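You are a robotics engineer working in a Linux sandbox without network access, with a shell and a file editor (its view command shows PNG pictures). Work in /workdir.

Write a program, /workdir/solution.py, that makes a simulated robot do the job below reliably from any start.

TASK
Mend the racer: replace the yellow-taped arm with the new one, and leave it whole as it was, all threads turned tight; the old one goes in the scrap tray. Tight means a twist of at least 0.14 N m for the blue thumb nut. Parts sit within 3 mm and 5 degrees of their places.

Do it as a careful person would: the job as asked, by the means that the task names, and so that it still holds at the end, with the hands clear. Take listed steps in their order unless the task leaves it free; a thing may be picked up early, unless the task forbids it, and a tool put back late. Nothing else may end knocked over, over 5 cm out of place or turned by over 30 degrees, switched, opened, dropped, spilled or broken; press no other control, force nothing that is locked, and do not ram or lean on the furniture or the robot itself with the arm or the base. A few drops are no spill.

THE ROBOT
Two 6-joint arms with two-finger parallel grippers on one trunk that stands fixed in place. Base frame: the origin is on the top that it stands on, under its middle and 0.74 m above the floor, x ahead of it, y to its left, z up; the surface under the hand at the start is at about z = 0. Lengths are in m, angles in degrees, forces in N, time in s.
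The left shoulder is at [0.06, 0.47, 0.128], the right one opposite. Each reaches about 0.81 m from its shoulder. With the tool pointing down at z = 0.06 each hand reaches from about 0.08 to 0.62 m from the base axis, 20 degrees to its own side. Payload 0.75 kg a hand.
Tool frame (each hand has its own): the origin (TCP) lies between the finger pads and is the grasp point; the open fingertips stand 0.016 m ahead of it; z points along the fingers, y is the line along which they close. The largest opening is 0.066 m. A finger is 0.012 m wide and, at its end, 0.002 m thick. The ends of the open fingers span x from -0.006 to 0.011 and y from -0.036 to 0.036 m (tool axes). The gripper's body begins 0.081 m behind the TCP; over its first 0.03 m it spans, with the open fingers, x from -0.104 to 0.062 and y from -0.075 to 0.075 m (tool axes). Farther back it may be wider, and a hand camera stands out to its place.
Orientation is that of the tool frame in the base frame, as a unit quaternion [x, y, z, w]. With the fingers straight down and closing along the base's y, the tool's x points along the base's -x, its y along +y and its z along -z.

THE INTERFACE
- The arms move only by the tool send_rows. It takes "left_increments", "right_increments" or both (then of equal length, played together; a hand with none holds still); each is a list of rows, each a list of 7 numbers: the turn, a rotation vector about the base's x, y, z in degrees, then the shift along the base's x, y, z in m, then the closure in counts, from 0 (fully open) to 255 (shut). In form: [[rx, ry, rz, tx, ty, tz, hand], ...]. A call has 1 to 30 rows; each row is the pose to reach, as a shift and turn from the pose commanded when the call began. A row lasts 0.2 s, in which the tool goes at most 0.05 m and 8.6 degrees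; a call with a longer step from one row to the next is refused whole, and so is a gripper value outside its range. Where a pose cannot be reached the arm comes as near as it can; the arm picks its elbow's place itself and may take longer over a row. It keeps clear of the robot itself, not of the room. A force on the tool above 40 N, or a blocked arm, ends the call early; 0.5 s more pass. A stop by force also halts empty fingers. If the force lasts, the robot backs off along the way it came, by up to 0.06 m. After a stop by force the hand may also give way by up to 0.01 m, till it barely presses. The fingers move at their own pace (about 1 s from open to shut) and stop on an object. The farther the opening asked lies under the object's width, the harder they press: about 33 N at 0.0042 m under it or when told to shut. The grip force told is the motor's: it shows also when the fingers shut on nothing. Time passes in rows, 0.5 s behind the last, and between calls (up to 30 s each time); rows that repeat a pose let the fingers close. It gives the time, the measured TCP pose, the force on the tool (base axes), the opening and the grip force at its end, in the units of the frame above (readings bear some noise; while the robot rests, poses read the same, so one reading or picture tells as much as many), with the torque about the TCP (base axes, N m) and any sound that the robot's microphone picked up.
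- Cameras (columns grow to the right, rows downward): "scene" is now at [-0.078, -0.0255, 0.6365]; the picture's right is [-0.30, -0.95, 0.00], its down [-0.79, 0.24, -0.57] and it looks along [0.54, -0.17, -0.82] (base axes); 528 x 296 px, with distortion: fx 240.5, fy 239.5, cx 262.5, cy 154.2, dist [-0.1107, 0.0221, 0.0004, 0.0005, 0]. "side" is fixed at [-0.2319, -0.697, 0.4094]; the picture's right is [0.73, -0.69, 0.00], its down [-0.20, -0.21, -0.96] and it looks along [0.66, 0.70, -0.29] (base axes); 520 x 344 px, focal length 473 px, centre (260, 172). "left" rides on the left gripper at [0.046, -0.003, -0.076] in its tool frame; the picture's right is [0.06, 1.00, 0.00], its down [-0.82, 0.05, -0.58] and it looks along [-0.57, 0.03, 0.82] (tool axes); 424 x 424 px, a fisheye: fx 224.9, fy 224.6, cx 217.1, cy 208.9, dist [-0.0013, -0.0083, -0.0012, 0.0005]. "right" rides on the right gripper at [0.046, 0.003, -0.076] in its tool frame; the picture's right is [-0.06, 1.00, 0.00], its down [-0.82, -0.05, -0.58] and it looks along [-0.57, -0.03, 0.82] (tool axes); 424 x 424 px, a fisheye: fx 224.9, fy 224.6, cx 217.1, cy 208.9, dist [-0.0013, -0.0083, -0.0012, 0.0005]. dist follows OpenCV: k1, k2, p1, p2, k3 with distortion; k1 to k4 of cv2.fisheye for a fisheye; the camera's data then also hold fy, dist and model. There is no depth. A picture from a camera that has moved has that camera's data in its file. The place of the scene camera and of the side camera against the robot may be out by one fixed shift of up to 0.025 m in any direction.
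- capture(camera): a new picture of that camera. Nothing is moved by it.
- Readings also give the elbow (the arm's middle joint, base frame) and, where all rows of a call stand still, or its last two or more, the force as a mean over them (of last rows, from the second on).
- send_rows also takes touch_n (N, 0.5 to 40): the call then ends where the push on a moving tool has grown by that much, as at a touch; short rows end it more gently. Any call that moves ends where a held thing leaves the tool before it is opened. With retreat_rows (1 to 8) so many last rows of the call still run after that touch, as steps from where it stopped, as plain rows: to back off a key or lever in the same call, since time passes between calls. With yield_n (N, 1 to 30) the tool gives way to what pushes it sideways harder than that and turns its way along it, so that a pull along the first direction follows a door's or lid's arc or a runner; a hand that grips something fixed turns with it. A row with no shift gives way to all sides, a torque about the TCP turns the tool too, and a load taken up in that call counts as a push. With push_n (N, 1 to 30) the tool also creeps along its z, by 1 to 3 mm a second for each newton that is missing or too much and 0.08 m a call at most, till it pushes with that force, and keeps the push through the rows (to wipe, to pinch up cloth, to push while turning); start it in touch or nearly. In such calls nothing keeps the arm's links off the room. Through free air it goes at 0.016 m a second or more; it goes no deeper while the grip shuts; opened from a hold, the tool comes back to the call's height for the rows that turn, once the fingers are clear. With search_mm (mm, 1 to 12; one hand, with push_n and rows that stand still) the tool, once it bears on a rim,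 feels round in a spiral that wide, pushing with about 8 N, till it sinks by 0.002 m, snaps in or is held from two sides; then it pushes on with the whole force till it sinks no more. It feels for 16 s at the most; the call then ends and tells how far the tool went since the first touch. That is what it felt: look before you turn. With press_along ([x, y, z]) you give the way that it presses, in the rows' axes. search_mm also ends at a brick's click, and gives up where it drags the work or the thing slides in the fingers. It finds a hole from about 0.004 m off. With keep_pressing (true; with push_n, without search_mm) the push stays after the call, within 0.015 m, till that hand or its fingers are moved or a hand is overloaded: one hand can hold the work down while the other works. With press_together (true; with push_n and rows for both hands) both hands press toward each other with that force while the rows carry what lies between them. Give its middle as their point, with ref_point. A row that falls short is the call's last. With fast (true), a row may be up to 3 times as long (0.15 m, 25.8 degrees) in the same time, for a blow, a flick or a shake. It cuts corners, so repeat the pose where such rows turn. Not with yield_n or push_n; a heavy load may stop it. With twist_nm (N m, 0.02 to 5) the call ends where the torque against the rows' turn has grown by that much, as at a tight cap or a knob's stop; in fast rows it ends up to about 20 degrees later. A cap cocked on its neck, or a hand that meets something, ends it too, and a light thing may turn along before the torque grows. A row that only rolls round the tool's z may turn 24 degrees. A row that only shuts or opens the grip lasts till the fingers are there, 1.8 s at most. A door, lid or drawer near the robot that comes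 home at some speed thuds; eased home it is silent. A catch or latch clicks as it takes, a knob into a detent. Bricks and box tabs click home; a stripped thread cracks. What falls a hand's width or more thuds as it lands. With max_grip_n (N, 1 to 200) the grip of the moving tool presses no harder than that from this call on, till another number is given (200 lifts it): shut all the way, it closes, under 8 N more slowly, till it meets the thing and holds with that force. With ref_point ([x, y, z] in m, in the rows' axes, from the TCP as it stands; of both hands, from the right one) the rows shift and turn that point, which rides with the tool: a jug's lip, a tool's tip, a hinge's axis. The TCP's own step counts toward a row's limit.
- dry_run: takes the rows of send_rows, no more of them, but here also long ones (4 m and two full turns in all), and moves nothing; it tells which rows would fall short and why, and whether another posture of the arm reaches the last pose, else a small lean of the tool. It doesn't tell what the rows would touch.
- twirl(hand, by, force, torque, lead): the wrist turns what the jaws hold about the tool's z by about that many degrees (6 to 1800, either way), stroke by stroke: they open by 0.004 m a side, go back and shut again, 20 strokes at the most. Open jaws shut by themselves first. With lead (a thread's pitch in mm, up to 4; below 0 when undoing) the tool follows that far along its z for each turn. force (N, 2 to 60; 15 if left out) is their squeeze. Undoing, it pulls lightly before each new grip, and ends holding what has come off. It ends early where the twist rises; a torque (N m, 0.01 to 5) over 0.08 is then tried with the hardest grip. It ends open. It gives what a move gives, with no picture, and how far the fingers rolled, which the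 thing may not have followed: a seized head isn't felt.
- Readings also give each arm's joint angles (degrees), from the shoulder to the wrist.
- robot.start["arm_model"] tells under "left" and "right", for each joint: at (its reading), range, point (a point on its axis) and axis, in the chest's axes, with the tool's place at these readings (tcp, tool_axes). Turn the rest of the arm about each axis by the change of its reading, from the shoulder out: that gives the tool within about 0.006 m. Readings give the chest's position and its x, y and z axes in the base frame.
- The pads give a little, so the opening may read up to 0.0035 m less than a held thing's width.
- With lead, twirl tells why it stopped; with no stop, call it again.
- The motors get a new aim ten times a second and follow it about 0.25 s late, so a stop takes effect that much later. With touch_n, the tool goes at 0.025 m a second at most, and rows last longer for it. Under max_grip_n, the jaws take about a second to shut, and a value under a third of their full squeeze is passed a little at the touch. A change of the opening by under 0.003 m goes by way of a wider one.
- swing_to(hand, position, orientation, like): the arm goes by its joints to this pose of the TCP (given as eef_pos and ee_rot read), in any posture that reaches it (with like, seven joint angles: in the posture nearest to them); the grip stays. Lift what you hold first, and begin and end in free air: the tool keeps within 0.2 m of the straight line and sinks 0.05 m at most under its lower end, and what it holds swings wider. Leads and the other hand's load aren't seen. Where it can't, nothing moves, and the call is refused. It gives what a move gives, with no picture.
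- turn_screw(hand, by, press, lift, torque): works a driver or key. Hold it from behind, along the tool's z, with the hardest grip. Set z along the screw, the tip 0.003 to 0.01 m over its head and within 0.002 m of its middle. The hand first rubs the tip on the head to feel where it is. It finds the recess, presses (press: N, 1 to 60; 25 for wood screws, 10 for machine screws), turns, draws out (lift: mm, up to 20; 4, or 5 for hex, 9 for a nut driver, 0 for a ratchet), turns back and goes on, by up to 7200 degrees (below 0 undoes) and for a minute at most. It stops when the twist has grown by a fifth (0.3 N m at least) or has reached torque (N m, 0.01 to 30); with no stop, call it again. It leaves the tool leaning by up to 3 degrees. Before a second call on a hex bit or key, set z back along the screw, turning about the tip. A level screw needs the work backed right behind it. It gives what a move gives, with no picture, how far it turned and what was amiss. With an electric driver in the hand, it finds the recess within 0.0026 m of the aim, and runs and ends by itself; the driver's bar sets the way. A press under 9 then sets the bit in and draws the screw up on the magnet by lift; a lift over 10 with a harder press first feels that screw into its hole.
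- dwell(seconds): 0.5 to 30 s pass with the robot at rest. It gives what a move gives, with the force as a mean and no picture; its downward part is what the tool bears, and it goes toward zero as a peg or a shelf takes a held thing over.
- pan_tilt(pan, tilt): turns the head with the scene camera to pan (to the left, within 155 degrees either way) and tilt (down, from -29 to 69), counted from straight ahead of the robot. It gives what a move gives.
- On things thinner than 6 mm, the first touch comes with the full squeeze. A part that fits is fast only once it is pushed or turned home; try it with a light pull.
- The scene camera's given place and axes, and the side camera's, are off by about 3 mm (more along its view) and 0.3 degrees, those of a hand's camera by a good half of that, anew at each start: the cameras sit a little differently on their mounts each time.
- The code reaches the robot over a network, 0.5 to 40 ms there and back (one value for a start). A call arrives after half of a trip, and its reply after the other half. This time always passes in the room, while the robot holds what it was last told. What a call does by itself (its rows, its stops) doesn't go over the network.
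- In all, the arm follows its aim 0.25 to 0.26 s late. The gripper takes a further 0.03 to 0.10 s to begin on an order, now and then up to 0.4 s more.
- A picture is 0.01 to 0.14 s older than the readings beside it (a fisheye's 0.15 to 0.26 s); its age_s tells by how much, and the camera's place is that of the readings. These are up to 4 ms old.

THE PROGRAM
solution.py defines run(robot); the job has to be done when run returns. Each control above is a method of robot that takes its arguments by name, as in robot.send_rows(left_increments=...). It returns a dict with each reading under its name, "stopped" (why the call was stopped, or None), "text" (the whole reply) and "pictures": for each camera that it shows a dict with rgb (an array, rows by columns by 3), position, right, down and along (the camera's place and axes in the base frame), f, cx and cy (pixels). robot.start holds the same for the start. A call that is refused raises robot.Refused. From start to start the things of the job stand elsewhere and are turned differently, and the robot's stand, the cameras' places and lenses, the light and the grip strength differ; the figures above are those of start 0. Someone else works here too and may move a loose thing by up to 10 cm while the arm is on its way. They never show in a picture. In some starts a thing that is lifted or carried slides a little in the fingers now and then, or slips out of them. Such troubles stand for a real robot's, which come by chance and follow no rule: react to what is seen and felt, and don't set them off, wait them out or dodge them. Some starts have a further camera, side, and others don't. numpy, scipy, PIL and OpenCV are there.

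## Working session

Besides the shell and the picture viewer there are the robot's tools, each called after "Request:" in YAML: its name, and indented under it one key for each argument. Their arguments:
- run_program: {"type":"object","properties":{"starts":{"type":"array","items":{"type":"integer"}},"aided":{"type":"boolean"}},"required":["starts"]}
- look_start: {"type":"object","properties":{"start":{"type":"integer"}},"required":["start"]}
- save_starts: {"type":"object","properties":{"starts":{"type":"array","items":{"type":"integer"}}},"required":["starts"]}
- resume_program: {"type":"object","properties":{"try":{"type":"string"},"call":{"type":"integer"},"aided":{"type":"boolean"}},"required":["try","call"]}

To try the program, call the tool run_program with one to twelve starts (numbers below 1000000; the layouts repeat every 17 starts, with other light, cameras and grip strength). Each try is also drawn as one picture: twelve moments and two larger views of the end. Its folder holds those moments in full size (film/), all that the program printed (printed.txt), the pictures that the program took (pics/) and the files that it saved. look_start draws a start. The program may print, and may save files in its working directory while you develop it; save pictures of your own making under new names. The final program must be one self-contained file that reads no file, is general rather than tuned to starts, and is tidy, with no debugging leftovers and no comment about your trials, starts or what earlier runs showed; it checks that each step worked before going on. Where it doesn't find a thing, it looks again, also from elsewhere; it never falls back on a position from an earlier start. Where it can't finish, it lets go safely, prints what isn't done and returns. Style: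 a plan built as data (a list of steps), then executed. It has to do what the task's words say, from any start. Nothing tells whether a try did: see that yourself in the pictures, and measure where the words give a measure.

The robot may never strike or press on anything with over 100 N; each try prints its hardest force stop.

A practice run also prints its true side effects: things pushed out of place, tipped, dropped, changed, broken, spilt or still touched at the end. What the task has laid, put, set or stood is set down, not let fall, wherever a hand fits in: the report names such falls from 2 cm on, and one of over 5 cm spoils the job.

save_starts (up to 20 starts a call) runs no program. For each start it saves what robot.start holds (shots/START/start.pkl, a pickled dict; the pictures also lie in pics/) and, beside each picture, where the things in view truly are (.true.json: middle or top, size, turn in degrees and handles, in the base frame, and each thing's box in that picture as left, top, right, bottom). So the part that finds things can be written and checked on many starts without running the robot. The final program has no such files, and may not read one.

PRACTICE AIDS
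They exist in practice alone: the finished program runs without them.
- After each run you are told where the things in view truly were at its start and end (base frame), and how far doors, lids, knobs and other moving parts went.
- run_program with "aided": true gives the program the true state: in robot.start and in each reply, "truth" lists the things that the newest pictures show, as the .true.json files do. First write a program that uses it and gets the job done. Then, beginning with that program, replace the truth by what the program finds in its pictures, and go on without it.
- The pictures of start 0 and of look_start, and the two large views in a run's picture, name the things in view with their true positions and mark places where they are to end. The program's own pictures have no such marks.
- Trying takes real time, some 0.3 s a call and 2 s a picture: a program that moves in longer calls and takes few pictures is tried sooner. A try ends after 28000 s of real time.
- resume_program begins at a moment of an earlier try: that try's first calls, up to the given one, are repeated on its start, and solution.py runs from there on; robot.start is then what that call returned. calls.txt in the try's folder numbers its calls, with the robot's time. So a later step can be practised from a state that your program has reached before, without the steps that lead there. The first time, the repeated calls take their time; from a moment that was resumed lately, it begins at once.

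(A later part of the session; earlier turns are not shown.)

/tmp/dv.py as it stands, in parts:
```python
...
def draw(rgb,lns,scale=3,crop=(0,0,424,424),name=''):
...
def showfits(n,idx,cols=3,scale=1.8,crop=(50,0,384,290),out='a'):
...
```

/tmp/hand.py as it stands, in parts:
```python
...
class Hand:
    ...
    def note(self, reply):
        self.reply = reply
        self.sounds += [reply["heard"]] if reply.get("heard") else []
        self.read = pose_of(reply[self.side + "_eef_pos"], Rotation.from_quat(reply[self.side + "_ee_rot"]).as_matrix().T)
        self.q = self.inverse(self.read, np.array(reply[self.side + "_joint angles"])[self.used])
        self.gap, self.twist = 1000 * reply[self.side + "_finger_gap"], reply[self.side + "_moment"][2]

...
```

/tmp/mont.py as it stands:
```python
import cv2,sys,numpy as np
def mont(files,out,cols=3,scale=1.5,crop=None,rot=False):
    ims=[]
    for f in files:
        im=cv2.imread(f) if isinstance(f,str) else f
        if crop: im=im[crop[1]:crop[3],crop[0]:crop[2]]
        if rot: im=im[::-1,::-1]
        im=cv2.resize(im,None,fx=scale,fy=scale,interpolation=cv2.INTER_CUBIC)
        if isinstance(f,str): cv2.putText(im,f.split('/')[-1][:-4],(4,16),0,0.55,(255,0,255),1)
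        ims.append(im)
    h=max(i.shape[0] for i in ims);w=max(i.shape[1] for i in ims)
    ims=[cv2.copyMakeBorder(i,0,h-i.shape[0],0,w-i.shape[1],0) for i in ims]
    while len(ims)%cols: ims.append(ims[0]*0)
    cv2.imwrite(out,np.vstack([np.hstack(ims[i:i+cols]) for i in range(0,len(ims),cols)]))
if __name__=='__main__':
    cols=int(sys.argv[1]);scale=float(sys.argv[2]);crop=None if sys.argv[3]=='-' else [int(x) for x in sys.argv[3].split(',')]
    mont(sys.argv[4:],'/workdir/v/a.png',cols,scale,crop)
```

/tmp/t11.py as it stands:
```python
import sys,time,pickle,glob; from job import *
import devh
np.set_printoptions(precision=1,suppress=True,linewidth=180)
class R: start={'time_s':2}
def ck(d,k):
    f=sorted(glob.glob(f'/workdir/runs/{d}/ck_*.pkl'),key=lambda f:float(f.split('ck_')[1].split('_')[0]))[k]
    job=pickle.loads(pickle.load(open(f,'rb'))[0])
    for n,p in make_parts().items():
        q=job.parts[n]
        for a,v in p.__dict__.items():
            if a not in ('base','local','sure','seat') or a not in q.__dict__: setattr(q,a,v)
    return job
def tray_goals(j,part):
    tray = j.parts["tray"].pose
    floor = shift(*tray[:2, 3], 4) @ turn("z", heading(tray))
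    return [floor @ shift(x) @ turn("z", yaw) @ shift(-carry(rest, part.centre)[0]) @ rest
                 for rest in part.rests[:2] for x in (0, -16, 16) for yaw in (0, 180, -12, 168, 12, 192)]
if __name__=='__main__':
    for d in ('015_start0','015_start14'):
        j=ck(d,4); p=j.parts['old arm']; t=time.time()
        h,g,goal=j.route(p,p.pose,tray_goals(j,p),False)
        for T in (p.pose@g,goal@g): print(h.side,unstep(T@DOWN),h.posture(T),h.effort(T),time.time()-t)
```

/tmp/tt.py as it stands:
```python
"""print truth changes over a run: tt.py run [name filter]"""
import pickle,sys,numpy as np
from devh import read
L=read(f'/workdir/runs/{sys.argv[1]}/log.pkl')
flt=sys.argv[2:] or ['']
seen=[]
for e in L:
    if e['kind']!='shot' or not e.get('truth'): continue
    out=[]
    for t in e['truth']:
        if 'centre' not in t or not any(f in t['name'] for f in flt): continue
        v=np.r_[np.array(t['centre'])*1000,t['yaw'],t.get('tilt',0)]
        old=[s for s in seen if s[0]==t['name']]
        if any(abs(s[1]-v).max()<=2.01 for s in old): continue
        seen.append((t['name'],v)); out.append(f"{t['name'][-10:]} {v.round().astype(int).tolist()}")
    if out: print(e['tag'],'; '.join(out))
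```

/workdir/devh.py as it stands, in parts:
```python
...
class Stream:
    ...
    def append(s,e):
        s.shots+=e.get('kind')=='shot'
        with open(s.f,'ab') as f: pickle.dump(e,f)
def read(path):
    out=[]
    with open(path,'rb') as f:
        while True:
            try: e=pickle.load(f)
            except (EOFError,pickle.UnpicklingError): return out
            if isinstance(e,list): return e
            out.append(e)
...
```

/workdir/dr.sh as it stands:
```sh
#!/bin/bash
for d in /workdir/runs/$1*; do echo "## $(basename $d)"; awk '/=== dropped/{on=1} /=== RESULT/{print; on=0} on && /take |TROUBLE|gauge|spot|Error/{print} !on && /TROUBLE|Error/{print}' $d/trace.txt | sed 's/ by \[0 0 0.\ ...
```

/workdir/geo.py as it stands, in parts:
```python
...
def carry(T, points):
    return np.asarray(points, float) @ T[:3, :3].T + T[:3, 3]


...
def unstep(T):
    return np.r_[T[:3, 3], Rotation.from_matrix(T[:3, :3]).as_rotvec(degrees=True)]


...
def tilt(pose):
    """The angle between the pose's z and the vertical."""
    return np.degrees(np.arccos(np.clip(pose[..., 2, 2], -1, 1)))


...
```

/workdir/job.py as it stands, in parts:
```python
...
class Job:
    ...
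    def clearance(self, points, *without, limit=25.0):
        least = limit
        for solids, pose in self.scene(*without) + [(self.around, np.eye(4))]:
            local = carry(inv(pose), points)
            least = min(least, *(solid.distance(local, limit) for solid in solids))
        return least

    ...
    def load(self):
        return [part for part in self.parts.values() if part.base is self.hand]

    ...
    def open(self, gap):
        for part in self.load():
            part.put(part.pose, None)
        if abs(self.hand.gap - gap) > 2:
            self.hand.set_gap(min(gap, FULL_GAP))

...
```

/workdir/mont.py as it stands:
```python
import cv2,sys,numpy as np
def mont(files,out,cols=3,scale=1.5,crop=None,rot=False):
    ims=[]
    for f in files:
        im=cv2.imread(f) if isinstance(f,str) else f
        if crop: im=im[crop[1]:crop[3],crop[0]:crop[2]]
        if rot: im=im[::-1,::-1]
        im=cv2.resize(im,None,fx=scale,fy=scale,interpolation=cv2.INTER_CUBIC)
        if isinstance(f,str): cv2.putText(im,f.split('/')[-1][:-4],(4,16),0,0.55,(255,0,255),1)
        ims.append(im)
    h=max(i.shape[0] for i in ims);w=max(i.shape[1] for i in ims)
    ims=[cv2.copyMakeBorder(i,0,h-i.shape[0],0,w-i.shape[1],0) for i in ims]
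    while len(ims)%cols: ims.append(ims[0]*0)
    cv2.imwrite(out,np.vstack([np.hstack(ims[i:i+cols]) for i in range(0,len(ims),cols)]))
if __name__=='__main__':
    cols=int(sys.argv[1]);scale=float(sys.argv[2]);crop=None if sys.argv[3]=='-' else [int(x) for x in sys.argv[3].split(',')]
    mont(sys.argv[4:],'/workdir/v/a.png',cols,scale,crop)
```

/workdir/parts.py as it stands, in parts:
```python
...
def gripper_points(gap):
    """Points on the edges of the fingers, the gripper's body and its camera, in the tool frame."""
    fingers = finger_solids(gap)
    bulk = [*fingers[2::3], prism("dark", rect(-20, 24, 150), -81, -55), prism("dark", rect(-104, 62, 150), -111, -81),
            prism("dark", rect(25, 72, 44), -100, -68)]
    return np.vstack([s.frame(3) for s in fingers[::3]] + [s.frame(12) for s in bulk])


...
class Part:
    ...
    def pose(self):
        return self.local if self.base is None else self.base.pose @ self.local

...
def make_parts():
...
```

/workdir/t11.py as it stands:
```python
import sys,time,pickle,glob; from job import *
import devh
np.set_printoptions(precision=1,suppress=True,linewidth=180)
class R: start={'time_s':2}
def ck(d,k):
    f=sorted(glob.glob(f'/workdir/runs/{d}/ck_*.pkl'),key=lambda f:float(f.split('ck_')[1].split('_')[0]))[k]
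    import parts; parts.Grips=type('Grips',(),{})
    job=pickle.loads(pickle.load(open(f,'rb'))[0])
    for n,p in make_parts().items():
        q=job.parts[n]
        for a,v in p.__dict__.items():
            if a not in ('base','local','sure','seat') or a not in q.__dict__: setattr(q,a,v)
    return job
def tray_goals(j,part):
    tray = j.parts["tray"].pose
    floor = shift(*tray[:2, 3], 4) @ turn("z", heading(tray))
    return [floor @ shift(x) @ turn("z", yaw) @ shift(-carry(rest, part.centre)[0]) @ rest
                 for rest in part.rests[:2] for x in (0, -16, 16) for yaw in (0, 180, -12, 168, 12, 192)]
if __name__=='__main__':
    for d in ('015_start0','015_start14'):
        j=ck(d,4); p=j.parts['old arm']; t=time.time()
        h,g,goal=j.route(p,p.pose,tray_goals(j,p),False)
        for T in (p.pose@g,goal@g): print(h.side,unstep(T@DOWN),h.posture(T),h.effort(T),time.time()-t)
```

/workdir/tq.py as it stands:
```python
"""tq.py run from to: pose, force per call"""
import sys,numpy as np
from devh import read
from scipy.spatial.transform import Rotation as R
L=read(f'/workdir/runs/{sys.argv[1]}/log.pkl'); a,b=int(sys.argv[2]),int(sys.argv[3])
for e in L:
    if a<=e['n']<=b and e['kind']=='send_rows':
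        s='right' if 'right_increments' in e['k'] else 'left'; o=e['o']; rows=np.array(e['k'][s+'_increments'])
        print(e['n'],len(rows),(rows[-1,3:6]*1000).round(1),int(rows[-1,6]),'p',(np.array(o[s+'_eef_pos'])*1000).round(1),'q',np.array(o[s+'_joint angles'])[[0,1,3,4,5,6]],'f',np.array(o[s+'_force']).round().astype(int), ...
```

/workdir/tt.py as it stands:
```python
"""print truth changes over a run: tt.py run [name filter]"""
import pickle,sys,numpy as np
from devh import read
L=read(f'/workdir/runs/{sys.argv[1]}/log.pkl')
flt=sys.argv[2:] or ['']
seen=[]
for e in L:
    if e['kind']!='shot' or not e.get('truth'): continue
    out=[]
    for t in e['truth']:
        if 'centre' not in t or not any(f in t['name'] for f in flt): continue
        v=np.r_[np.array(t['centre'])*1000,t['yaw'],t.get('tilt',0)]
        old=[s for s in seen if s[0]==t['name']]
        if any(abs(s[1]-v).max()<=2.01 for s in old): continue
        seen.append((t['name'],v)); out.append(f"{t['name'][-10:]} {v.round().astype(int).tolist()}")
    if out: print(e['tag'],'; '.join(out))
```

```bash
cd /workdir && W=125 ./dr.sh 037 'spot'
```

```text
## 037_start11
267 take right True 5.6 [298 -123 31 -13 10 121.] [250 69 31 22 10 -148.] t93
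287 take right True 27.4 [316 90 32 19 -24 119.] [314 87 39 16 -27 120.] t93
307 take right True 27.4 [317 86 33 18 -23 119.] [293 109 39 8 -28 91.] t93
327 take right True 27.4 [295 108 32 11 -25 90.] [313 89 39 8 -28 91.] t93
345 take right True 27.4 [314 88 32 11 -25 90.] [313 89 39 8 -28 91.] t93
361 take right True 27.4 [315 87 32 19 -18 89.] [408 -336 39 3 -23 30.] t93
383 take right False 27.4 [407 -343 34 30 -36 22.] [427 -294 52 -44 24 84.] t13
403 TROUBLE regain new arm: the hand has come down on something
404 take right False 27.4 [430 -289 95 -43 22 85.] [427 -293 51 -43 24 85.] t13
408 TROUBLE regain new arm: the hand has come down on something
409 take right False 27.4 [429 -290 95 -43 22 85.] [427 -293 52 -43 24 85.] t13
413 TROUBLE regain new arm: the hand has come down on something
415 === RESULT False tilt 13
## 037_start5
81 take right True 43.5 [290 -291 31 -53 -26 -109.] [218 64 76 14 54 -28.] t75
86 TROUBLE regain canopy: a pose is out of reach
87 take right True 43.5 [287 -295 34 5 -9 59.] [279 41 34 10 -6 120.] t180
110 take left True 43.5 [277 46 30 -26 -45 -56.] [300 12 76 -43 43 82.] t75
131 ! send_rows ["left hand out of reach, approached as far as the can: row 1 (row 1: the arm can't take that pose from this 
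131 TROUBLE regain canopy: the fell short
132 take left True 43.5 [277 46 30 -26 -45 -56.] [300 12 76 -43 43 82.] t75
162 take left False 43.5 [299 68 31 1 -2 -90.] [240 77 32 0 0 -90.] t0
182 === RESULT True tilt 0
276 TROUBLE toss: no grip takes the to its place
311 take right True 43.5 [275 -194 61 -46 10 154.] [240 135 82 27 -27 87.] t75
344 take left False 43.5 [238 63 31 1 -1 -89.] [300 57 32 0 0 -89.] t0
367 === RESULT True tilt 0
454 TROUBLE toss: no grip takes the to its place
484 take left False 43.5 [233 -40 51 28 -33 -58.] [261 77 32 0 0 -65.] t0
504 === RESULT True tilt 0
513 TROUBLE toss: a pose is out of reach
517 take left False 43.5 [328 26 102 0 -1 -51.] [281 37 32 0 0 -51.] t0
526 === RESULT True tilt 0
## 037_start6
225 TROUBLE toss: the hand has come down on something
338 TROUBLE toss: no grip takes the to its place
370 take right False 29.8 [277 -163 62 15 -21 101.] [299 -277 30 0 0 102.] t0
384 TROUBLE regain plate: the has slid in the fingers
385 take right False 29.8 [300 -277 105 1 -2 101.] [261 95 38 23 -18 99.] t0
396 === RESULT True tilt 0
422 TROUBLE toss: a pose is out of reach
437 take right False 29.8 [253 -94 58 16 -44 72.] [245 -302 30 2 10 -19.] t0
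445 ! send_rows ["right hand out of reach, approached as far as the can: row 2 (row 2: the arm can't take that pose from this
445 TROUBLE regain plate: the fell short
447 take right False 29.8 [254 -92 58 17 -46 72.] [245 -302 30 2 10 -19.] t0
454 ! send_rows ["right hand out of reach, approached as far as the can: row 3 (row 3: the arm can't take that pose from this
454 TROUBLE regain plate: the fell short
455 ! send_rows ["right hand out of reach, approached as far as the can: row 1 (row 1: the arm can't take that pose from this
455 take right False 29.8 [253 -92 58 17 -46 72.] [245 -302 30 2 10 -19.] t0
463 ! send_rows ["right hand out of reach, approached as far as the can: row 2 (row 2: the arm can't take that pose from this
463 TROUBLE regain plate: the fell short
466 === RESULT False tilt 54
## 037_start7
169 gauge 26.7 [1.21 1.91] [0.9 -0.1 1.4] y0 t0/0
169 take right False 22.2 [368 -68 57 0 0 -60.] [240 -161 30 0 0 -60.] t0
193 === RESULT True tilt 0
230 gauge 1.1 [1.36 1.6 ] [-0.8 -0.9 0.9] y0 t90/90
259 gauge -4.4 [1.66 1.72] [0 0.2 -4.6] y0 t0/180
259 take right False 22.2 [406 -54 25 0 0 -90.] [420 -141 30 0 0 -90.] t0
284 === RESULT True tilt 180
470 gauge 28.6 [1.23 1.91] [-0.6 -0.4 0.3] y0 t0/0
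470 take right False 22.2 [261 -33 58 0 0 120.] [240 -159 30 0 0 120.] t0
492 === RESULT True tilt 0
531 gauge 1.1 [1.61 2.04] [0.3 0 -0.3] y0 t0/0
559 gauge 0.9 [1.45 1.86] [1.1 0.3 -0.5] y0 t41/42
559 take right False 22.2 [395 -48 34 18 11 82.] [300 114 33 31 -31 86.] t0
582 === RESULT True tilt 0
607 TROUBLE toss: the is not where it was
707 gauge 4.5 [1.37 1.45] [1.4 -3.2 4.3] y0 t180/180
757 gauge 4.4 [1.24 1.37] [0.8 -3.6 4.2] y0 t180/180
779 gauge 3.4 [1.44 1.45] [2.2 -4 -0.2] y0 t180/180
800 gauge 4.3 [1.38 1.49] [1.4 -3.8 4.1] y0 t180/180
823 gauge 4.6 [1.3 1.39] [1.3 -4.3 4.3] y0 t180/180
845 gauge -2.9 [1.44 1.46] [3.2 -4 -0.3] y0 t0/180
845 take left False 22.2 [376 90 30 0 0 -90.] [320 59 30 0 0 -90.] t0
867 === RESULT True tilt 180
1038 TROUBLE toss: no grip takes the to its place
1091 gauge 2.9 [1.78 1.84] [-2.5 1.9 -0.2] y0 t180/180
1114 gauge 2.7 [1.79 1.83] [-1 -2.9 -0.2] y0 t180/180
1137 gauge 2.6 [1.77 1.79] [-1.5 -2.7 -0.2] y0 t180/180
1160 gauge 3.3 [1.78 1.84] [1.2 -3.6 -0.2] y0 t180/180
1185 gauge 2.8 [1.74 1.82] [-1 -3.8 -0.2] y0 t180/180
1208 gauge 3.5 [1.76 1.86] [0.3 -3.1 -0.2] y0 t180/180
1231 gauge -2.3 [1.8 1.81] [1.1 -3.6 -0.3] y0 t0/180
1231 take left False 22.2 [354 66 30 0 0 0.] [301 80 30 0 0 0.] t0
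1253 === RESULT True tilt 180
```

```bash
cd /workdir && grep -h "fell short" -B1 runs/037_start[56]/trace.txt | grep "!" | cut -c1-260 | head -3; python3 tq.py 037_start6 440 447 | cut -c1-150; python3 tq.py 037_start5 127 132| cut -c1-150; python3 tq.py 037_start11 398 404| cut -c1-150; python3 -c "
from t11 import *
j=ck('037_start6',2); print(j.hands[0].limits)"; grep -h "cpu" runs/037*/trace.txt; grep -h drag runs/037_start7/trace.txt | head -8; python3 tt.py 037_start7 nut | awk -F: '{print}' | sed -n '4,16p'
```

```text
 131  300.7 ! send_rows ["left hand out of reach, approached as far as the arm can: row 1 (row 1: the arm can't take that pose from this posture; short by 0.014 m and 4.0 degrees)"]
 445 1149.1 ! send_rows ["right hand out of reach, approached as far as the arm can: row 2 (row 2: the arm can't take that pose from this posture; short by 0.006 m and 2.0 degrees)"]
 454 1162.7 ! send_rows ["right hand out of reach, approached as far as the arm can: row 3 (row 3: the arm can't take that pose from this posture; short by 0.009 m and 1.0 degrees)"]
440 6 [  1.    0.1 -17.3] 85 p [ 238.3 -120.4   90. ] q [ 66.2  -5.6 136.9 -49.7   8.3  39.3] f [ 0 -2  0] gap 43.8
441 1 [0. 0. 0.] 70 p [ 239.3 -120.6   90.7] q [ 66.2  -5.6 136.9 -51.8   8.5  41.2] f [ 0 -1 -1] gap 48.4
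443 8 [  9.   15.  -16.1] 70 p [ 248.1 -103.9   74. ] q [  65.7    0.1  135.8 -103.5    6.2   92.4] f [1 0 1] gap 48.4
445 9 [  4.3  14.  -14.6] 70 p [ 248.  -100.9   70.6] q [ 63.9   0.9 134.5 -76.5   1.9  64. ] f [-2 -2  1] gap 48.4
446 9 [-3.5 -0.9 28.8] 70 p [ 247.  -101.1   97.7] q [ 63.7  -3.2 131.9  -7.8   8.2  -4.7] f [1 1 0] gap 48.4
127 24 [-37.5   3.1  25.9] 0 p [291.7 -83.5 126.2] q [  69.7   46.8   37.4   -7.4   83.7 -126.5] f [ 2 -4  2] gap 65.9
129 30 [ -2.7 159.7 -25.6] 0 p [286.5  75.5 104.5] q [ 63.    2.6 125.6 -54.    8.   55.6] f [ 1 -2 -1] gap 65.9
130 3 [-0.6 -2.5 -2.6] 0 p [285.6  75.9 104. ] q [ 63.    2.5 125.6 -52.    7.9  53.8] f [-2  1  0] gap 65.9
131 8 [ -9.2  -4.7 -55.4] 0 p [281.2  70.5  98.5] q [ 62.    3.5 125.8 -32.4   4.3  33.5] f [ 0 -1  1] gap 65.9
398 11 [-0.2 -3.9 74.7] 255 p [ 399.4 -346.9  116.5] q [  2.8  -9.5 135.4  60.5  37.8 -68.1] f [0 0 1] gap 26.7
399 26 [30.7 47.6 13.7] 255 p [ 430.7 -299.6  123.5] q [ 43.6  24.6  88.8 -41.5  92.9 -40.6] f [0 0 0] gap 26.7
400 5 [  1.    0.9 -37.5] 255 p [ 430.3 -300.1   88.5] q [ 43.5  27.3  91.7 -41.4  88.4 -37. ] f [-2 -1 -1] gap 26.7
402 6 [  1.2   0.9 -25.1] 255 p [ 433.8 -297.1   71.2] q [ 43.5  28.7  92.5 -41.5  85.2 -34.8] f [-1 -3  6] gap 26.7
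403 4 [-0.9 -0.8 -2.8] 255 p [ 434.6 -296.9   70.6] q [ 43.5  28.7  92.6 -41.6  84.9 -35. ] f [-1 -2 10] gap 26.7
404 7 [ 2.6  1.8 38.5] 255 p [ 434.8 -295.7   99.8] q [ 43.5  26.2  90.5 -41.3  88.4 -37.8] f [2 0 0] gap 26.7
[[-175.  175.]
 [-104.   70.]
 [   2.  178.]
 [-175.  175.]
 [-105.  126.]
 [-175.  175.]]
 415  826.4 cpu 233
 528 1641.6 cpu 1146
 466 1180.9 cpu 536
1255 3287.7 cpu 2337
 230  404.1 drag [390. -60.  41.   0.   0. -90.] [22. 22.  0.] 11.2
 289  546.7 drag [ 413. -137.   30.    0.    0.  -90.] [30.  8.  0.] 12.0
 311  624.0 drag [ 415. -137.   30.    0.    0.  -90.] [30.  8.  0.] 12.0
 335  706.0 drag [ 417. -137.   30.    0.    0.  -90.] [30.  8.  0.] 12.0
 357  785.0 drag [ 420. -136.   30.    0.    0.  -90.] [30.  8.  0.] 12.0
 381  866.5 drag [ 421. -135.   30.    0.    0.  -90.] [30.  8.  0.] 12.0
 407  951.6 drag [ 431. -132.   30.    0.    0.  -90.] [22. 22.  0.] 12.0
 531 1205.8 drag [380. -53.  35.   0.   0. -90.] [30.  8.  0.] 12.0
c88  thumb nut [285, -25, 46, 146, 0]
c94  thumb nut [286, -25, 46, 107, 0]
c100  thumb nut [285, -26, 47, 67, 0]
c106  thumb nut [285, -26, 48, 26, 0]
c112  thumb nut [286, -26, 48, -15, 0]
c115  thumb nut [286, -25, 48, -56, 0]
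c117  thumb nut [285, -26, 73, -56, 0]
c122  thumb nut [435, -153, 51, -146, 0]
c128  thumb nut [435, -154, 16, -146, 0]
c147  thumb nut [437, -153, 27, -146, 0]
c159  thumb nut [385, -78, 41, -164, 0]
c183  thumb nut [385, -79, 51, -164, 1]
c187  thumb nut [255, -167, 52, -164, 0]
```

```bash
cd /workdir && python3 -c "
from dv import *
import mont
ims=[]
d='runs/037_start7'
S=[e for e in read(d+'/log.pkl') if e['kind']=='shot']; F=read(d+'/fits.pkl')
for c in (259,707,845,1231):
  i=[k for k,s in enumerate(S) if int(s['tag'][1:])>=c][0]
  for k in (i-1,i):
    f=[x for x in F if x['idx'] in (i-1,i) and x['n']==7 and np.allclose(x['eye'],[y for y in F if y['idx']==k][0]['eye'])][-26:]
    for x in (f[0],f[-1]):
        u,v=f[-1]['uv'].mean(0)
        ims.append(draw(S[k]['pic']['rgb'],[x],3.2,(max(u-36,0),max(v-36,0),u+36,v+36),f'{S[k][\"tag\"]}{S[k][\"cam\"][0]} {tilt(x[\"pose\"]):.0f} {x[\"share\"]:.2f}/{x[\"count\"]:.0f}'))
mont.mont(ims,'/workdir/v/a.png',8,1)
"; cat > t28.py <<'E'
from t21 import *
def snap(d,n):
    f=min(glob.glob(f'runs/{d}/snap_*.pkl'),key=lambda f:abs(int(f.split('snap_')[1][:-4])-n))
    s,n,name=pickle.load(open(f,'rb')); job=pickle.loads(s)
    for k,p in make_parts().items():
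        q=job.parts[k]
        for a,v in p.__dict__.items():
            if a not in ('base','local','sure','seat','grip') or a not in q.__dict__: setattr(q,a,v)
    return job,job.parts[name]
if __name__=='__main__':
    j,p=snap('037_start11',361); e=[x for x in read('runs/037_start11/log.pkl') if x['n']==403][0]; h=j.hands[0]; h.note(e['o'])
    P=carry(h.pose,gripper_points(27)); k=P[:,2].argsort()[:3]; print(unstep(h.pose@DOWN),h.pose[:3,2],P[k],j.clearance(P,p),P[:,0].max(),P[P[:,0].argmax()])
    print([ (t['name'],t['centre']) for t in e['o'].get('truth',[]) if 'centre' in t][:0])
E
python3 t28.py
```

```text
[ 429.7 -290.4   66.1  -43.    22.4   84.8] [ 0.2 -0.7 -0.7] [[ 348.9 -164.8   39.9]
 [ 360.2 -163.9   42.3]
 [ 371.4 -163.1   44.7]] 6.292195017308316 495.14091865995977 [ 495.1 -153.7   71.5]
[]
```

View /workdir/v/a.png

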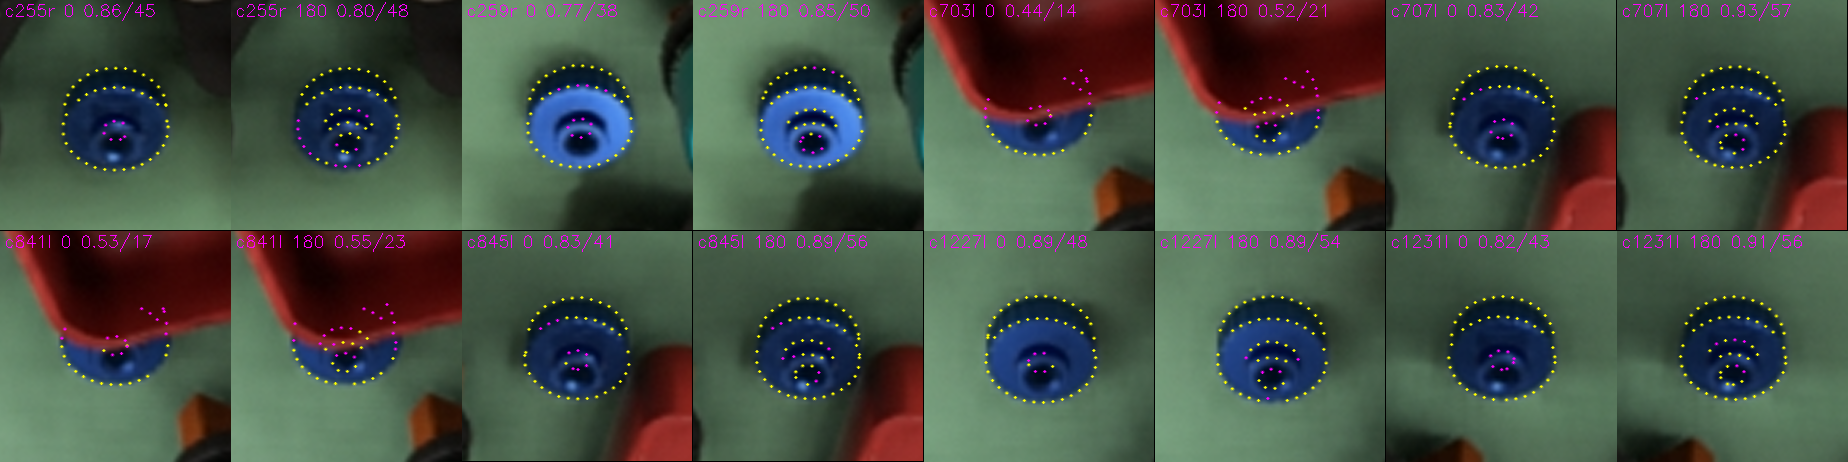

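```bash
cd /workdir && python3 -c "
from dv import *
showfits('037_start11',['384','401','405'],3,1.2,(0,0,424,424),'b')"
```

```text
(no output)
```

View /workdir/v/b.png

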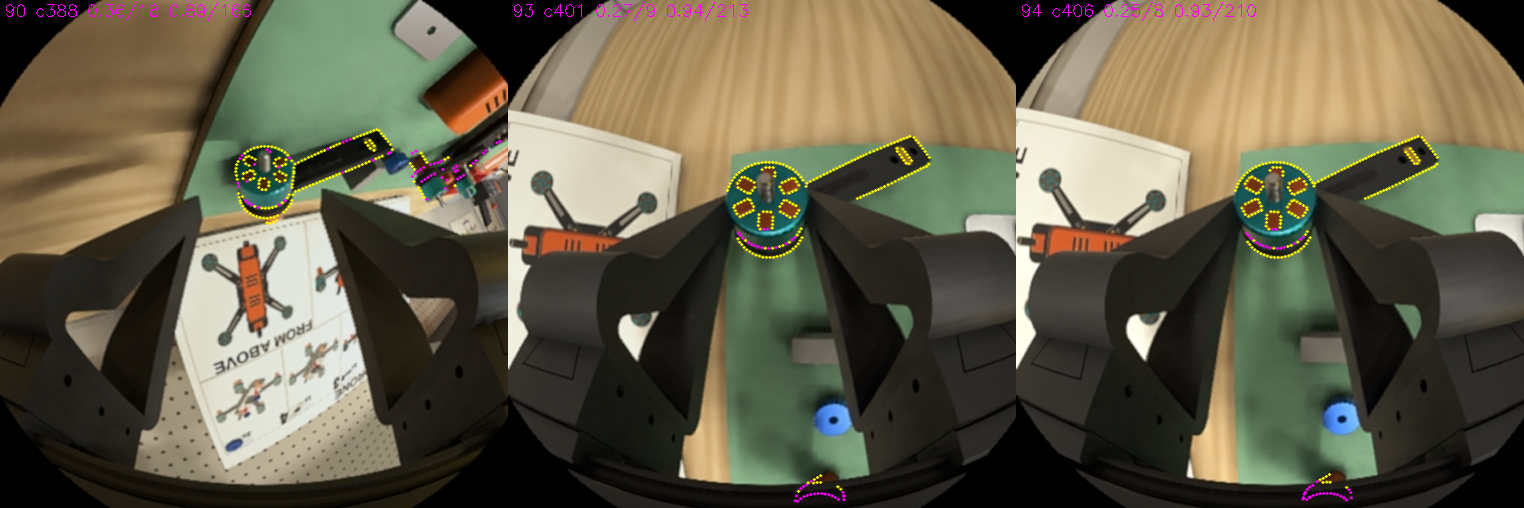

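```bash
cd /workdir && wc -l geo.py sight.py parts.py hand.py job.py main.py && cat geo.py hand.py
```

```text
  179 geo.py
  217 sight.py
  198 parts.py
  207 hand.py
  866 job.py
   57 main.py
 1724 total
import contextlib
import copy
import functools

import cv2
import numpy as np
from scipy.optimize import least_squares
from scipy.spatial.transform import Rotation


def turn(axis, degrees):
    T = np.eye(4)
    T[:3, :3] = Rotation.from_euler(axis, degrees, degrees=True).as_matrix()
    return T


def shift(x=0.0, y=0.0, z=0.0):
    T = np.eye(4)
    T[:3, 3] = x, y, z
    return T


def inv(T):
    out = np.eye(4)
    out[:3, :3] = T[:3, :3].T
    out[:3, 3] = -T[:3, :3].T @ T[:3, 3]
    return out


def carry(T, points):
    return np.asarray(points, float) @ T[:3, :3].T + T[:3, 3]


def step(v):
    """The pose with shift v[:3] and rotation vector v[3:] (degrees)."""
    T = shift(*v[:3])
    T[:3, :3] = Rotation.from_rotvec(v[3:], degrees=True).as_matrix()
    return T


def unstep(T):
    return np.r_[T[:3, 3], Rotation.from_matrix(T[:3, :3]).as_rotvec(degrees=True)]


def unit(v):
    return v / (np.linalg.norm(v, axis=-1, keepdims=True) + 1e-12)


def apart(a, b, size=20.0):
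    """How far two poses differ, for a thing of this size."""
    return np.linalg.norm((a - b) * [size, size, size, 1], axis=(-2, -1))


def tilt(pose):
    """The angle between the pose's z and the vertical."""
    return np.degrees(np.arccos(np.clip(pose[..., 2, 2], -1, 1)))


def heading(pose):
    return np.degrees(np.arctan2(pose[1, 0], pose[0, 0]))


def level(pose):
    """The pose at the same place and heading, upright and at height 0."""
    return shift(*pose[:2, 3]) @ turn("z", heading(pose))


def righted(pose, point, share=1.0):
    """The pose, turned about a point by this share of the way to upright."""
    axis = unit(np.cross(pose[:3, 2], (0, 0, 1)))
    return shift(*point) @ step(np.r_[0, 0, 0, share * tilt(pose) * axis]) @ shift(*-point) @ pose


def facing(pose, like):
    """The pose, turned end for end if its x points against that of the other one."""
    return pose @ turn("z", 180 * (pose[:3, 0] @ like[:3, 0] < 0))


class Lens:
    """Maps between pixels and directions in a camera's own frame."""

    def __init__(self, pic):
        self.f = np.array([pic["f"], pic.get("fy", pic["f"])], float)
        self.c = np.array([pic["cx"], pic["cy"]], float)
        self.size = np.array(pic["rgb"].shape[1::-1])
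        self.fisheye = pic.get("model") == "fisheye"
        k = np.r_[pic.get("dist", []), np.zeros(5)]
        self.angle = a = np.linspace(0, 1.5 if self.fisheye else 1.1, 2000)
        if self.fisheye:
            self.radius = a * (1 + k[0] * a**2 + k[1] * a**4 + k[2] * a**6 + k[3] * a**8)
        else:
            r = np.tan(a)
            self.radius = np.maximum.accumulate(r * (1 + k[0] * r**2 + k[1] * r**4 + k[4] * r**6))

    def pixels(self, p):
        rho = np.hypot(p[..., 0], p[..., 1]) + 1e-12
        r = np.interp(np.arctan2(rho, p[..., 2]), self.angle, self.radius, right=9.0)
        return p[..., :2] * (r / rho)[..., None] * self.f + self.c

    def rays(self, uv):
        d = (np.asarray(uv, float) - self.c) / self.f
        r = np.hypot(d[..., 0], d[..., 1]) + 1e-12
        a = np.interp(r, self.radius, self.angle)
        return np.concatenate([d * (np.sin(a) / r)[..., None], np.cos(a)[..., None]], -1)

    def sees(self, uv, margin=3):
        ok = np.all((uv > margin) & (uv < self.size - 1 - margin), -1)
        if self.fisheye:
            ok &= np.linalg.norm(uv - self.c, axis=-1) < 238 - margin
        return ok


def disc(radius, n=24):
    a = (np.arange(n) + 0.5) * 2 * np.pi / n
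    return radius / np.cos(np.pi / n / 1.3) * np.c_[np.cos(a), np.sin(a)]


def rect(x0, x1, width, corner=0.0):
    """Outline from x0 to x1, centred in y, with rounded corners."""
    a = np.radians(np.linspace(0, 90, 5) if corner else [0.0])
    w = width / 2 - corner
    centres = [(x1 - corner, w), (x0 + corner, w), (x0 + corner, -w), (x1 - corner, -w)]
    return np.vstack([c + corner * np.c_[np.cos(a + k * np.pi / 2), np.sin(a + k * np.pi / 2)]
                      for k, c in enumerate(np.array(centres))])


class Solid:
    """A convex body through outlines stacked along z; rings are (z, outline)."""

    def __init__(self, stuff, rings, at=np.eye(4), traced=True):
        self.stuff, self.traced = stuff, traced
        v = carry(at, np.array([np.c_[o, np.full(len(o), z)] for z, o in rings]))
        m, n = v.shape[:2]
        nxt = np.roll(v, -1, 1)
        side = unit(np.cross(nxt[1:] - v[:-1], v[1:] - nxt[:-1]))
        up = np.tile(at[:3, 2], (1, n, 1))
        bands = np.concatenate([-up, side, up])
        self.normals = np.vstack([side.reshape(-1, 3), -at[:3, 2], at[:3, 2]])
        self.offsets = (v.reshape(-1, 3) @ self.normals.T).max(0)
        self.corners = v.reshape(-1, 3)
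        self.centre = (self.corners.max(0) + self.corners.min(0)) / 2
        self.radius = np.linalg.norm(self.corners - self.centre, axis=1).max()
        rims = np.stack([v, nxt, bands[:-1], bands[1:]], 2).reshape(-1, 4, 3)
        seams = np.stack([v[:-1], v[1:], side, np.roll(side, 1, 1)], 2).reshape(-1, 4, 3)
        self.edges = np.vstack([rims, seams])

    def moved(self, T):
        other = copy.copy(self)
        other.normals, other.centre, other.corners = self.normals @ T[:3, :3].T, carry(T, self.centre), carry(T, self.corners)
        other.offsets = self.offsets + other.normals @ T[:3, 3]
        other.edges = self.edges @ T[:3, :3].T + np.outer([1, 1, 0, 0], T[:3, 3])
        return other

    def distance(self, points, limit):
        """The least distance of the points from the body, limit at the most."""
        near = points[np.linalg.norm(points - self.centre, axis=1) < self.radius + limit]
        return (near @ self.normals.T - self.offsets).max(1).min(initial=limit)

    def frame(self, spacing=3.0):
        """Points along the body's edges."""
        return np.vstack([np.linspace(a, b, int(np.linalg.norm(b - a) / spacing) + 1, endpoint=False)
                          for a, b in self.edges[:, :2]])

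    def hit(self, eye, rays):
        """Distance along each ray to the body, inf where it misses."""
        out = np.full(len(rays), np.inf)
        c = self.centre - eye
        near = np.flatnonzero(c @ c - np.maximum(rays @ c, 0) ** 2 < self.radius**2)
        if len(near):
            slope = rays[near] @ self.normals.T
            t = (self.offsets - self.normals @ eye) / np.where(slope == 0, 1e-12, slope)
            enter = np.where(slope < 0, t, 0).max(1)
            leave = np.where(slope >= 0, t, np.inf).min(1)
            out[near] = np.where((enter < leave) & (enter > 0), enter, np.inf)
        return out


def prism(stuff, outline, z0, z1, at=np.eye(4), traced=True):
    return Solid(stuff, [(z0, outline), (z1, outline)], at, traced)
from sight import *
from parts import *
from devh import trace  # DEV

FULL_GAP = 66.0
SLACK = np.array([0.27, 0.62, 0.44, 0.12, 0.12, 0.3])
SAG = np.array([0.0, -0.9, -0.55, 0.0, 0.0, 0.0])
CAMERA = {"right": step([46, 3, -76, -26.9, -28.5, 90.3]), "left": step([46, -2.4, -76, -28.04, -26.45, 83.6])}


def pose_of(position, axes):
    T = shift(*(1000 * np.asarray(position, float)))
    T[:3, :3] = Rotation.from_matrix(np.transpose(axes)).as_matrix()
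    return T


def error(goal, pose):
    """Shift and turn, along the base's axes, that lead from pose to goal."""
    return np.r_[goal[:3, 3] - pose[:3, 3], Rotation.from_matrix(goal[:3, :3] @ pose[:3, :3].T).as_rotvec(degrees=True)]


class Hand:
    """One arm with its gripper and camera. Poses are true ones: the readings with the joints' offsets added."""

    def __init__(self, robot, side):
        self.robot, self.side = robot, side
        model, self.used = robot.start["arm_model"][side], [0, 1, 3, 4, 5, 6]
        chest = np.array(robot.start["chest position"])
        self.at, self.limits = np.array(model["at"])[self.used], np.array(model["range"])[self.used]
        self.points = 1000 * (np.array(model["point"])[self.used] + chest)
        self.axes = unit(np.array(model["axis"])[self.used])
        self.home = pose_of(np.add(model["tcp"], chest), model["tool_axes"])
        self.offsets, self.sag, self.slack, self.mount = np.zeros(6), SAG.copy(), SLACK.copy(), CAMERA[side]
        self.sense = np.sign(self.axes[5] @ self.home[:3, 2])
        self.stand, self.closure, self.calibrated, self.astray, self.sounds = np.eye(4), 0.0, False, False, []
        self.resting = shift(230, 0.85 * self.points[0, 1], 250) @ DOWN
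        self.note(robot.start)
        self.aim = self.read
        self.find_mount(robot.start["pictures"].get(side) or self.picture())

    def find_mount(self, picture):
        """Places the camera on the gripper by where it sees the fingers."""
        fit = View(picture, self.mount).fit(finger_solids(self.gap), np.eye(4), [], [1, 1, 1, 0.15, 0.15, 0.15], stages=WIDE)
        if fit.share > 0.5:
            self.mount = inv(fit.pose) @ self.mount

    def forward(self, q):
        """The tool's pose at these joint angles, and its change per degree of each joint."""
        T, axes, points = np.eye(4), [], []
        turns = Rotation.from_rotvec(self.axes * (q - self.at)[:, None], degrees=True).as_matrix()
        for R, point, axis in zip(turns, self.points, self.axes):
            axes.append(T[:3, :3] @ axis)
            points.append(carry(T, point))
            joint = shift(*(point - R @ point))
            joint[:3, :3] = R
            T = T @ joint
        T = T @ self.home
        return T, np.vstack([np.radians(np.cross(axes, T[:3, 3] - np.array(points))).T, np.transpose(axes)])

    def inverse(self, goal, q):
        q = np.array(q, float)
        for _ in range(40):
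            pose, jacobian = self.forward(q)
            change = np.linalg.solve(jacobian.T @ jacobian + 1e-3 * np.eye(6), jacobian.T @ error(goal, pose))
            q += change * min(1, 20 / (abs(change).max() + 1e-9))
            if abs(change).max() < 1e-3:
                break
        return q

    def posture(self, goal):
        """The joint readings that bring the tool to the goal, elbow up; None if it is out of reach."""
        goal = inv(self.stand) @ goal
        way = goal[:2, 3] - self.points[0, :2]
        q = np.array([np.degrees(np.arctan2(way[1], way[0])) * np.sign(self.axes[0, 2]), 15, 90, 0, 75, 0])
        q[5] = unstep(inv(self.forward(q)[0]) @ goal)[5] * self.sense
        q = self.inverse(goal, q)
        reached = abs(error(goal, self.forward(q)[0])).max() < 0.1
        q = (q - self.offsets + 180) % 360 - 180
        margin = np.array([5, 5, 18, 5, 5, 8])
        return q if reached and np.all((q > self.limits[:, 0] + margin) & (q < self.limits[:, 1] - margin)) else None

    def needed(self, goal):
        q = self.posture(goal)
        if q is None:
            raise Trouble("a pose is out of reach")
        return q

    def effort(self, goals):
        """For many poses at once: the share of its full length that the arm needs, and the last joint's roll."""
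        shoulder, elbow, wrist = self.points[[1, 2, 4]]
        goals = inv(self.stand) @ goals
        way = (goals @ np.r_[carry(inv(self.home), wrist), 1])[..., :3] - shoulder
        stretch = np.linalg.norm(way, axis=-1) / np.linalg.norm([elbow - shoulder, wrist - elbow], axis=1).sum()
        bend = np.sqrt(np.maximum(1 - stretch**2, 0))[..., None]
        forearm = stretch[..., None] * unit(way) + bend * unit(np.cross(way, np.cross(way, (0, 0, 1))))
        along = [(forearm * goals[..., :3, k]).sum(-1) for k in (0, 1)]
        return stretch, np.degrees(np.arctan2(along[1], -along[0]))

    def sweep(self, end):
        """Poses that the tool passes when its joints go evenly to these readings."""
        return [self.forward(q + self.offsets)[0] for q in np.linspace(self.q, end, 13)]

    def note(self, reply):
        self.reply = reply
        self.sounds += [reply["heard"]] if reply.get("heard") else []
        self.read = pose_of(reply[self.side + "_eef_pos"], Rotation.from_quat(reply[self.side + "_ee_rot"]).as_matrix().T)
        self.q = self.inverse(self.read, np.array(reply[self.side + "_joint angles"])[self.used])
        self.gap, self.twist = 1000 * reply[self.side + "_finger_gap"], reply[self.side + "_moment"][2]

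    @property
    def pose(self):
        return self.stand @ self.forward(self.q + self.offsets)[0]

    @property
    def wrist(self):
        """How far the last joint has rolled the tool about its z."""
        return self.sense * self.q[5]

    def swing(self, goal):
        """Goes by the joints through free air; afterwards the commanded pose is known exactly."""
        q = self.needed(goal)
        aim = self.forward(q + SAG)[0]
        self.note(self.robot.swing_to(
            hand=self.side, position=(aim[:3, 3] / 1000).tolist(), like=np.insert(q, 2, 0).tolist(),
            orientation=Rotation.from_matrix(aim[:3, :3]).as_quat().tolist()))
        self.aim, self.sag, self.astray = aim, SAG.copy(), False

    def regain(self):
        """A stop leaves the commanded pose known only roughly. In free air, a swing on the spot mends that."""
        if self.astray:
            with contextlib.suppress(Trouble, self.robot.Refused):
                self.swing(self.pose)
                trace(f"regained {self.inverse(self.aim, self.q) - self.q}")  # DEV

    def send(self, aims, **options):
        """Commands these poses, one a row. Tells whether all rows were played."""
        rows = [error(aim, self.aim) for aim in aims]
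        rows = [[*map(float, r[3:]), *map(float, r[:3] / 1000), self.closure] for r in rows]
        self.note(self.robot.send_rows(**{self.side + "_increments": rows}, **options))
        short = "out of reach" in self.reply["text"]
        stopped = short or bool(self.reply["stopped"])
        self.aim, self.astray = self.forward(self.q + self.sag)[0] if stopped else aims[-1], self.astray or stopped
        if short:
            raise Trouble("the arm fell short")
        return not stopped

    def move(self, goal, pace=25.0, learn=True, **options):
        """Goes straight to the goal, pace mm a row, leading each joint by its friction."""
        end = self.needed(goal)
        here, goal, q0, span = inv(self.stand) @ self.pose, inv(self.stand) @ goal, self.q, end - self.q
        sweep = self.sweep(end)
        swept = (len(sweep) - 1) * max(np.linalg.norm(error(a, b)[3:]) for a, b in zip(sweep, sweep[1:]))
        n = int(max(np.linalg.norm(goal[:3, 3] - here[:3, 3]) / pace, swept / 6.5)) + 1
        path, far = [q0], abs(span[:5]).max() > 9
        for f in (np.r_[1:n, n - 0.4, n - 0.12, n] if far else np.arange(1, n + 1)) / n:
            pose = self.forward(q0 + f * span + self.offsets)[0]
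            pose[:3, 3] = here[:3, 3] + f * (goal[:3, 3] - here[:3, 3])
            path.append(self.inverse(pose, q0 + f * span + self.offsets) - self.offsets)
        ways = np.clip(np.diff(path, axis=0) / 0.08, -1, 1)
        aims = [self.forward(q + self.sag + self.slack * way)[0] for q, way in zip(path[1:], ways)]
        aims += [aims[-1]] * 2 + [self.forward(end + self.sag)[0]]
        for k in range(0, len(aims), 30):
            if not self.send(aims[k:k + 30], **options):
                return False
        if far:
            self.sag = (self.sag + SAG) / 2
        elif learn:
            miss = np.clip(end - self.q, -0.6, 0.6)
            self.sag += 0.45 * miss
            self.slack = np.clip(self.slack + 0.08 * miss * ways[-1] * (end[2] > 55), 0.3 * SLACK, 2 * SLACK)
        return True

    def nudge(self, change):
        """Turns some joints a little. The others keep their aim, so that friction holds them exactly where they are."""
        end, way = self.q + change, np.clip(change / 0.05, -1, 1)
        aim = np.where(change == 0, self.inverse(self.aim, self.q), end + self.sag)
        rows = [aim + self.slack * way - change * left for left in np.linspace(1, 0, int(abs(change).max() / 0.5) + 2)[1:]]
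        done = self.send([self.forward(q)[0] for q in rows + rows[-1:] * 2 + [aim]])
        self.sag[3:] += 0.3 * np.clip(end - self.q, -0.4, 0.4)[3:] * abs(way[3:])
        return done

    def roll(self, degrees, pace=23.0, **options):
        """Turns the last joint alone, and lets it come to rest."""
        n = int(abs(degrees) / pace) + 1
        return self.send([self.aim @ turn("z", degrees * min(k / n, 1)) for k in range(1, n + 3)], **options)

    def roll_to(self, goal):
        """Rolls to a goal on nearly the same axis. A long roll shakes the joints free of their friction and shows their sag."""
        end = self.needed(goal)
        degrees = self.sense * (end - self.q)[5]
        self.send([self.forward(np.r_[(end + self.sag)[:5], self.inverse(self.aim, self.q)[5]])[0]])
        if self.roll(degrees) and abs(degrees) > 150:
            self.sag[:5] += 0.5 * np.clip(end - self.q, -0.6, 0.6)[:5]

    def set_gap(self, gap, **options):
        self.closure = float(np.clip(255 * (1 - gap / FULL_GAP), 0, 255))
        self.send([self.aim], **options)

    def picture(self):
        return self.robot.capture(camera=self.side)["pictures"][self.side]

    def look(self):
        return View(self.picture(), self.pose @ self.mount, [(finger_solids(self.gap, "mixed"), self.pose)])


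class Trouble(Exception):
    """A step did not work."""
```

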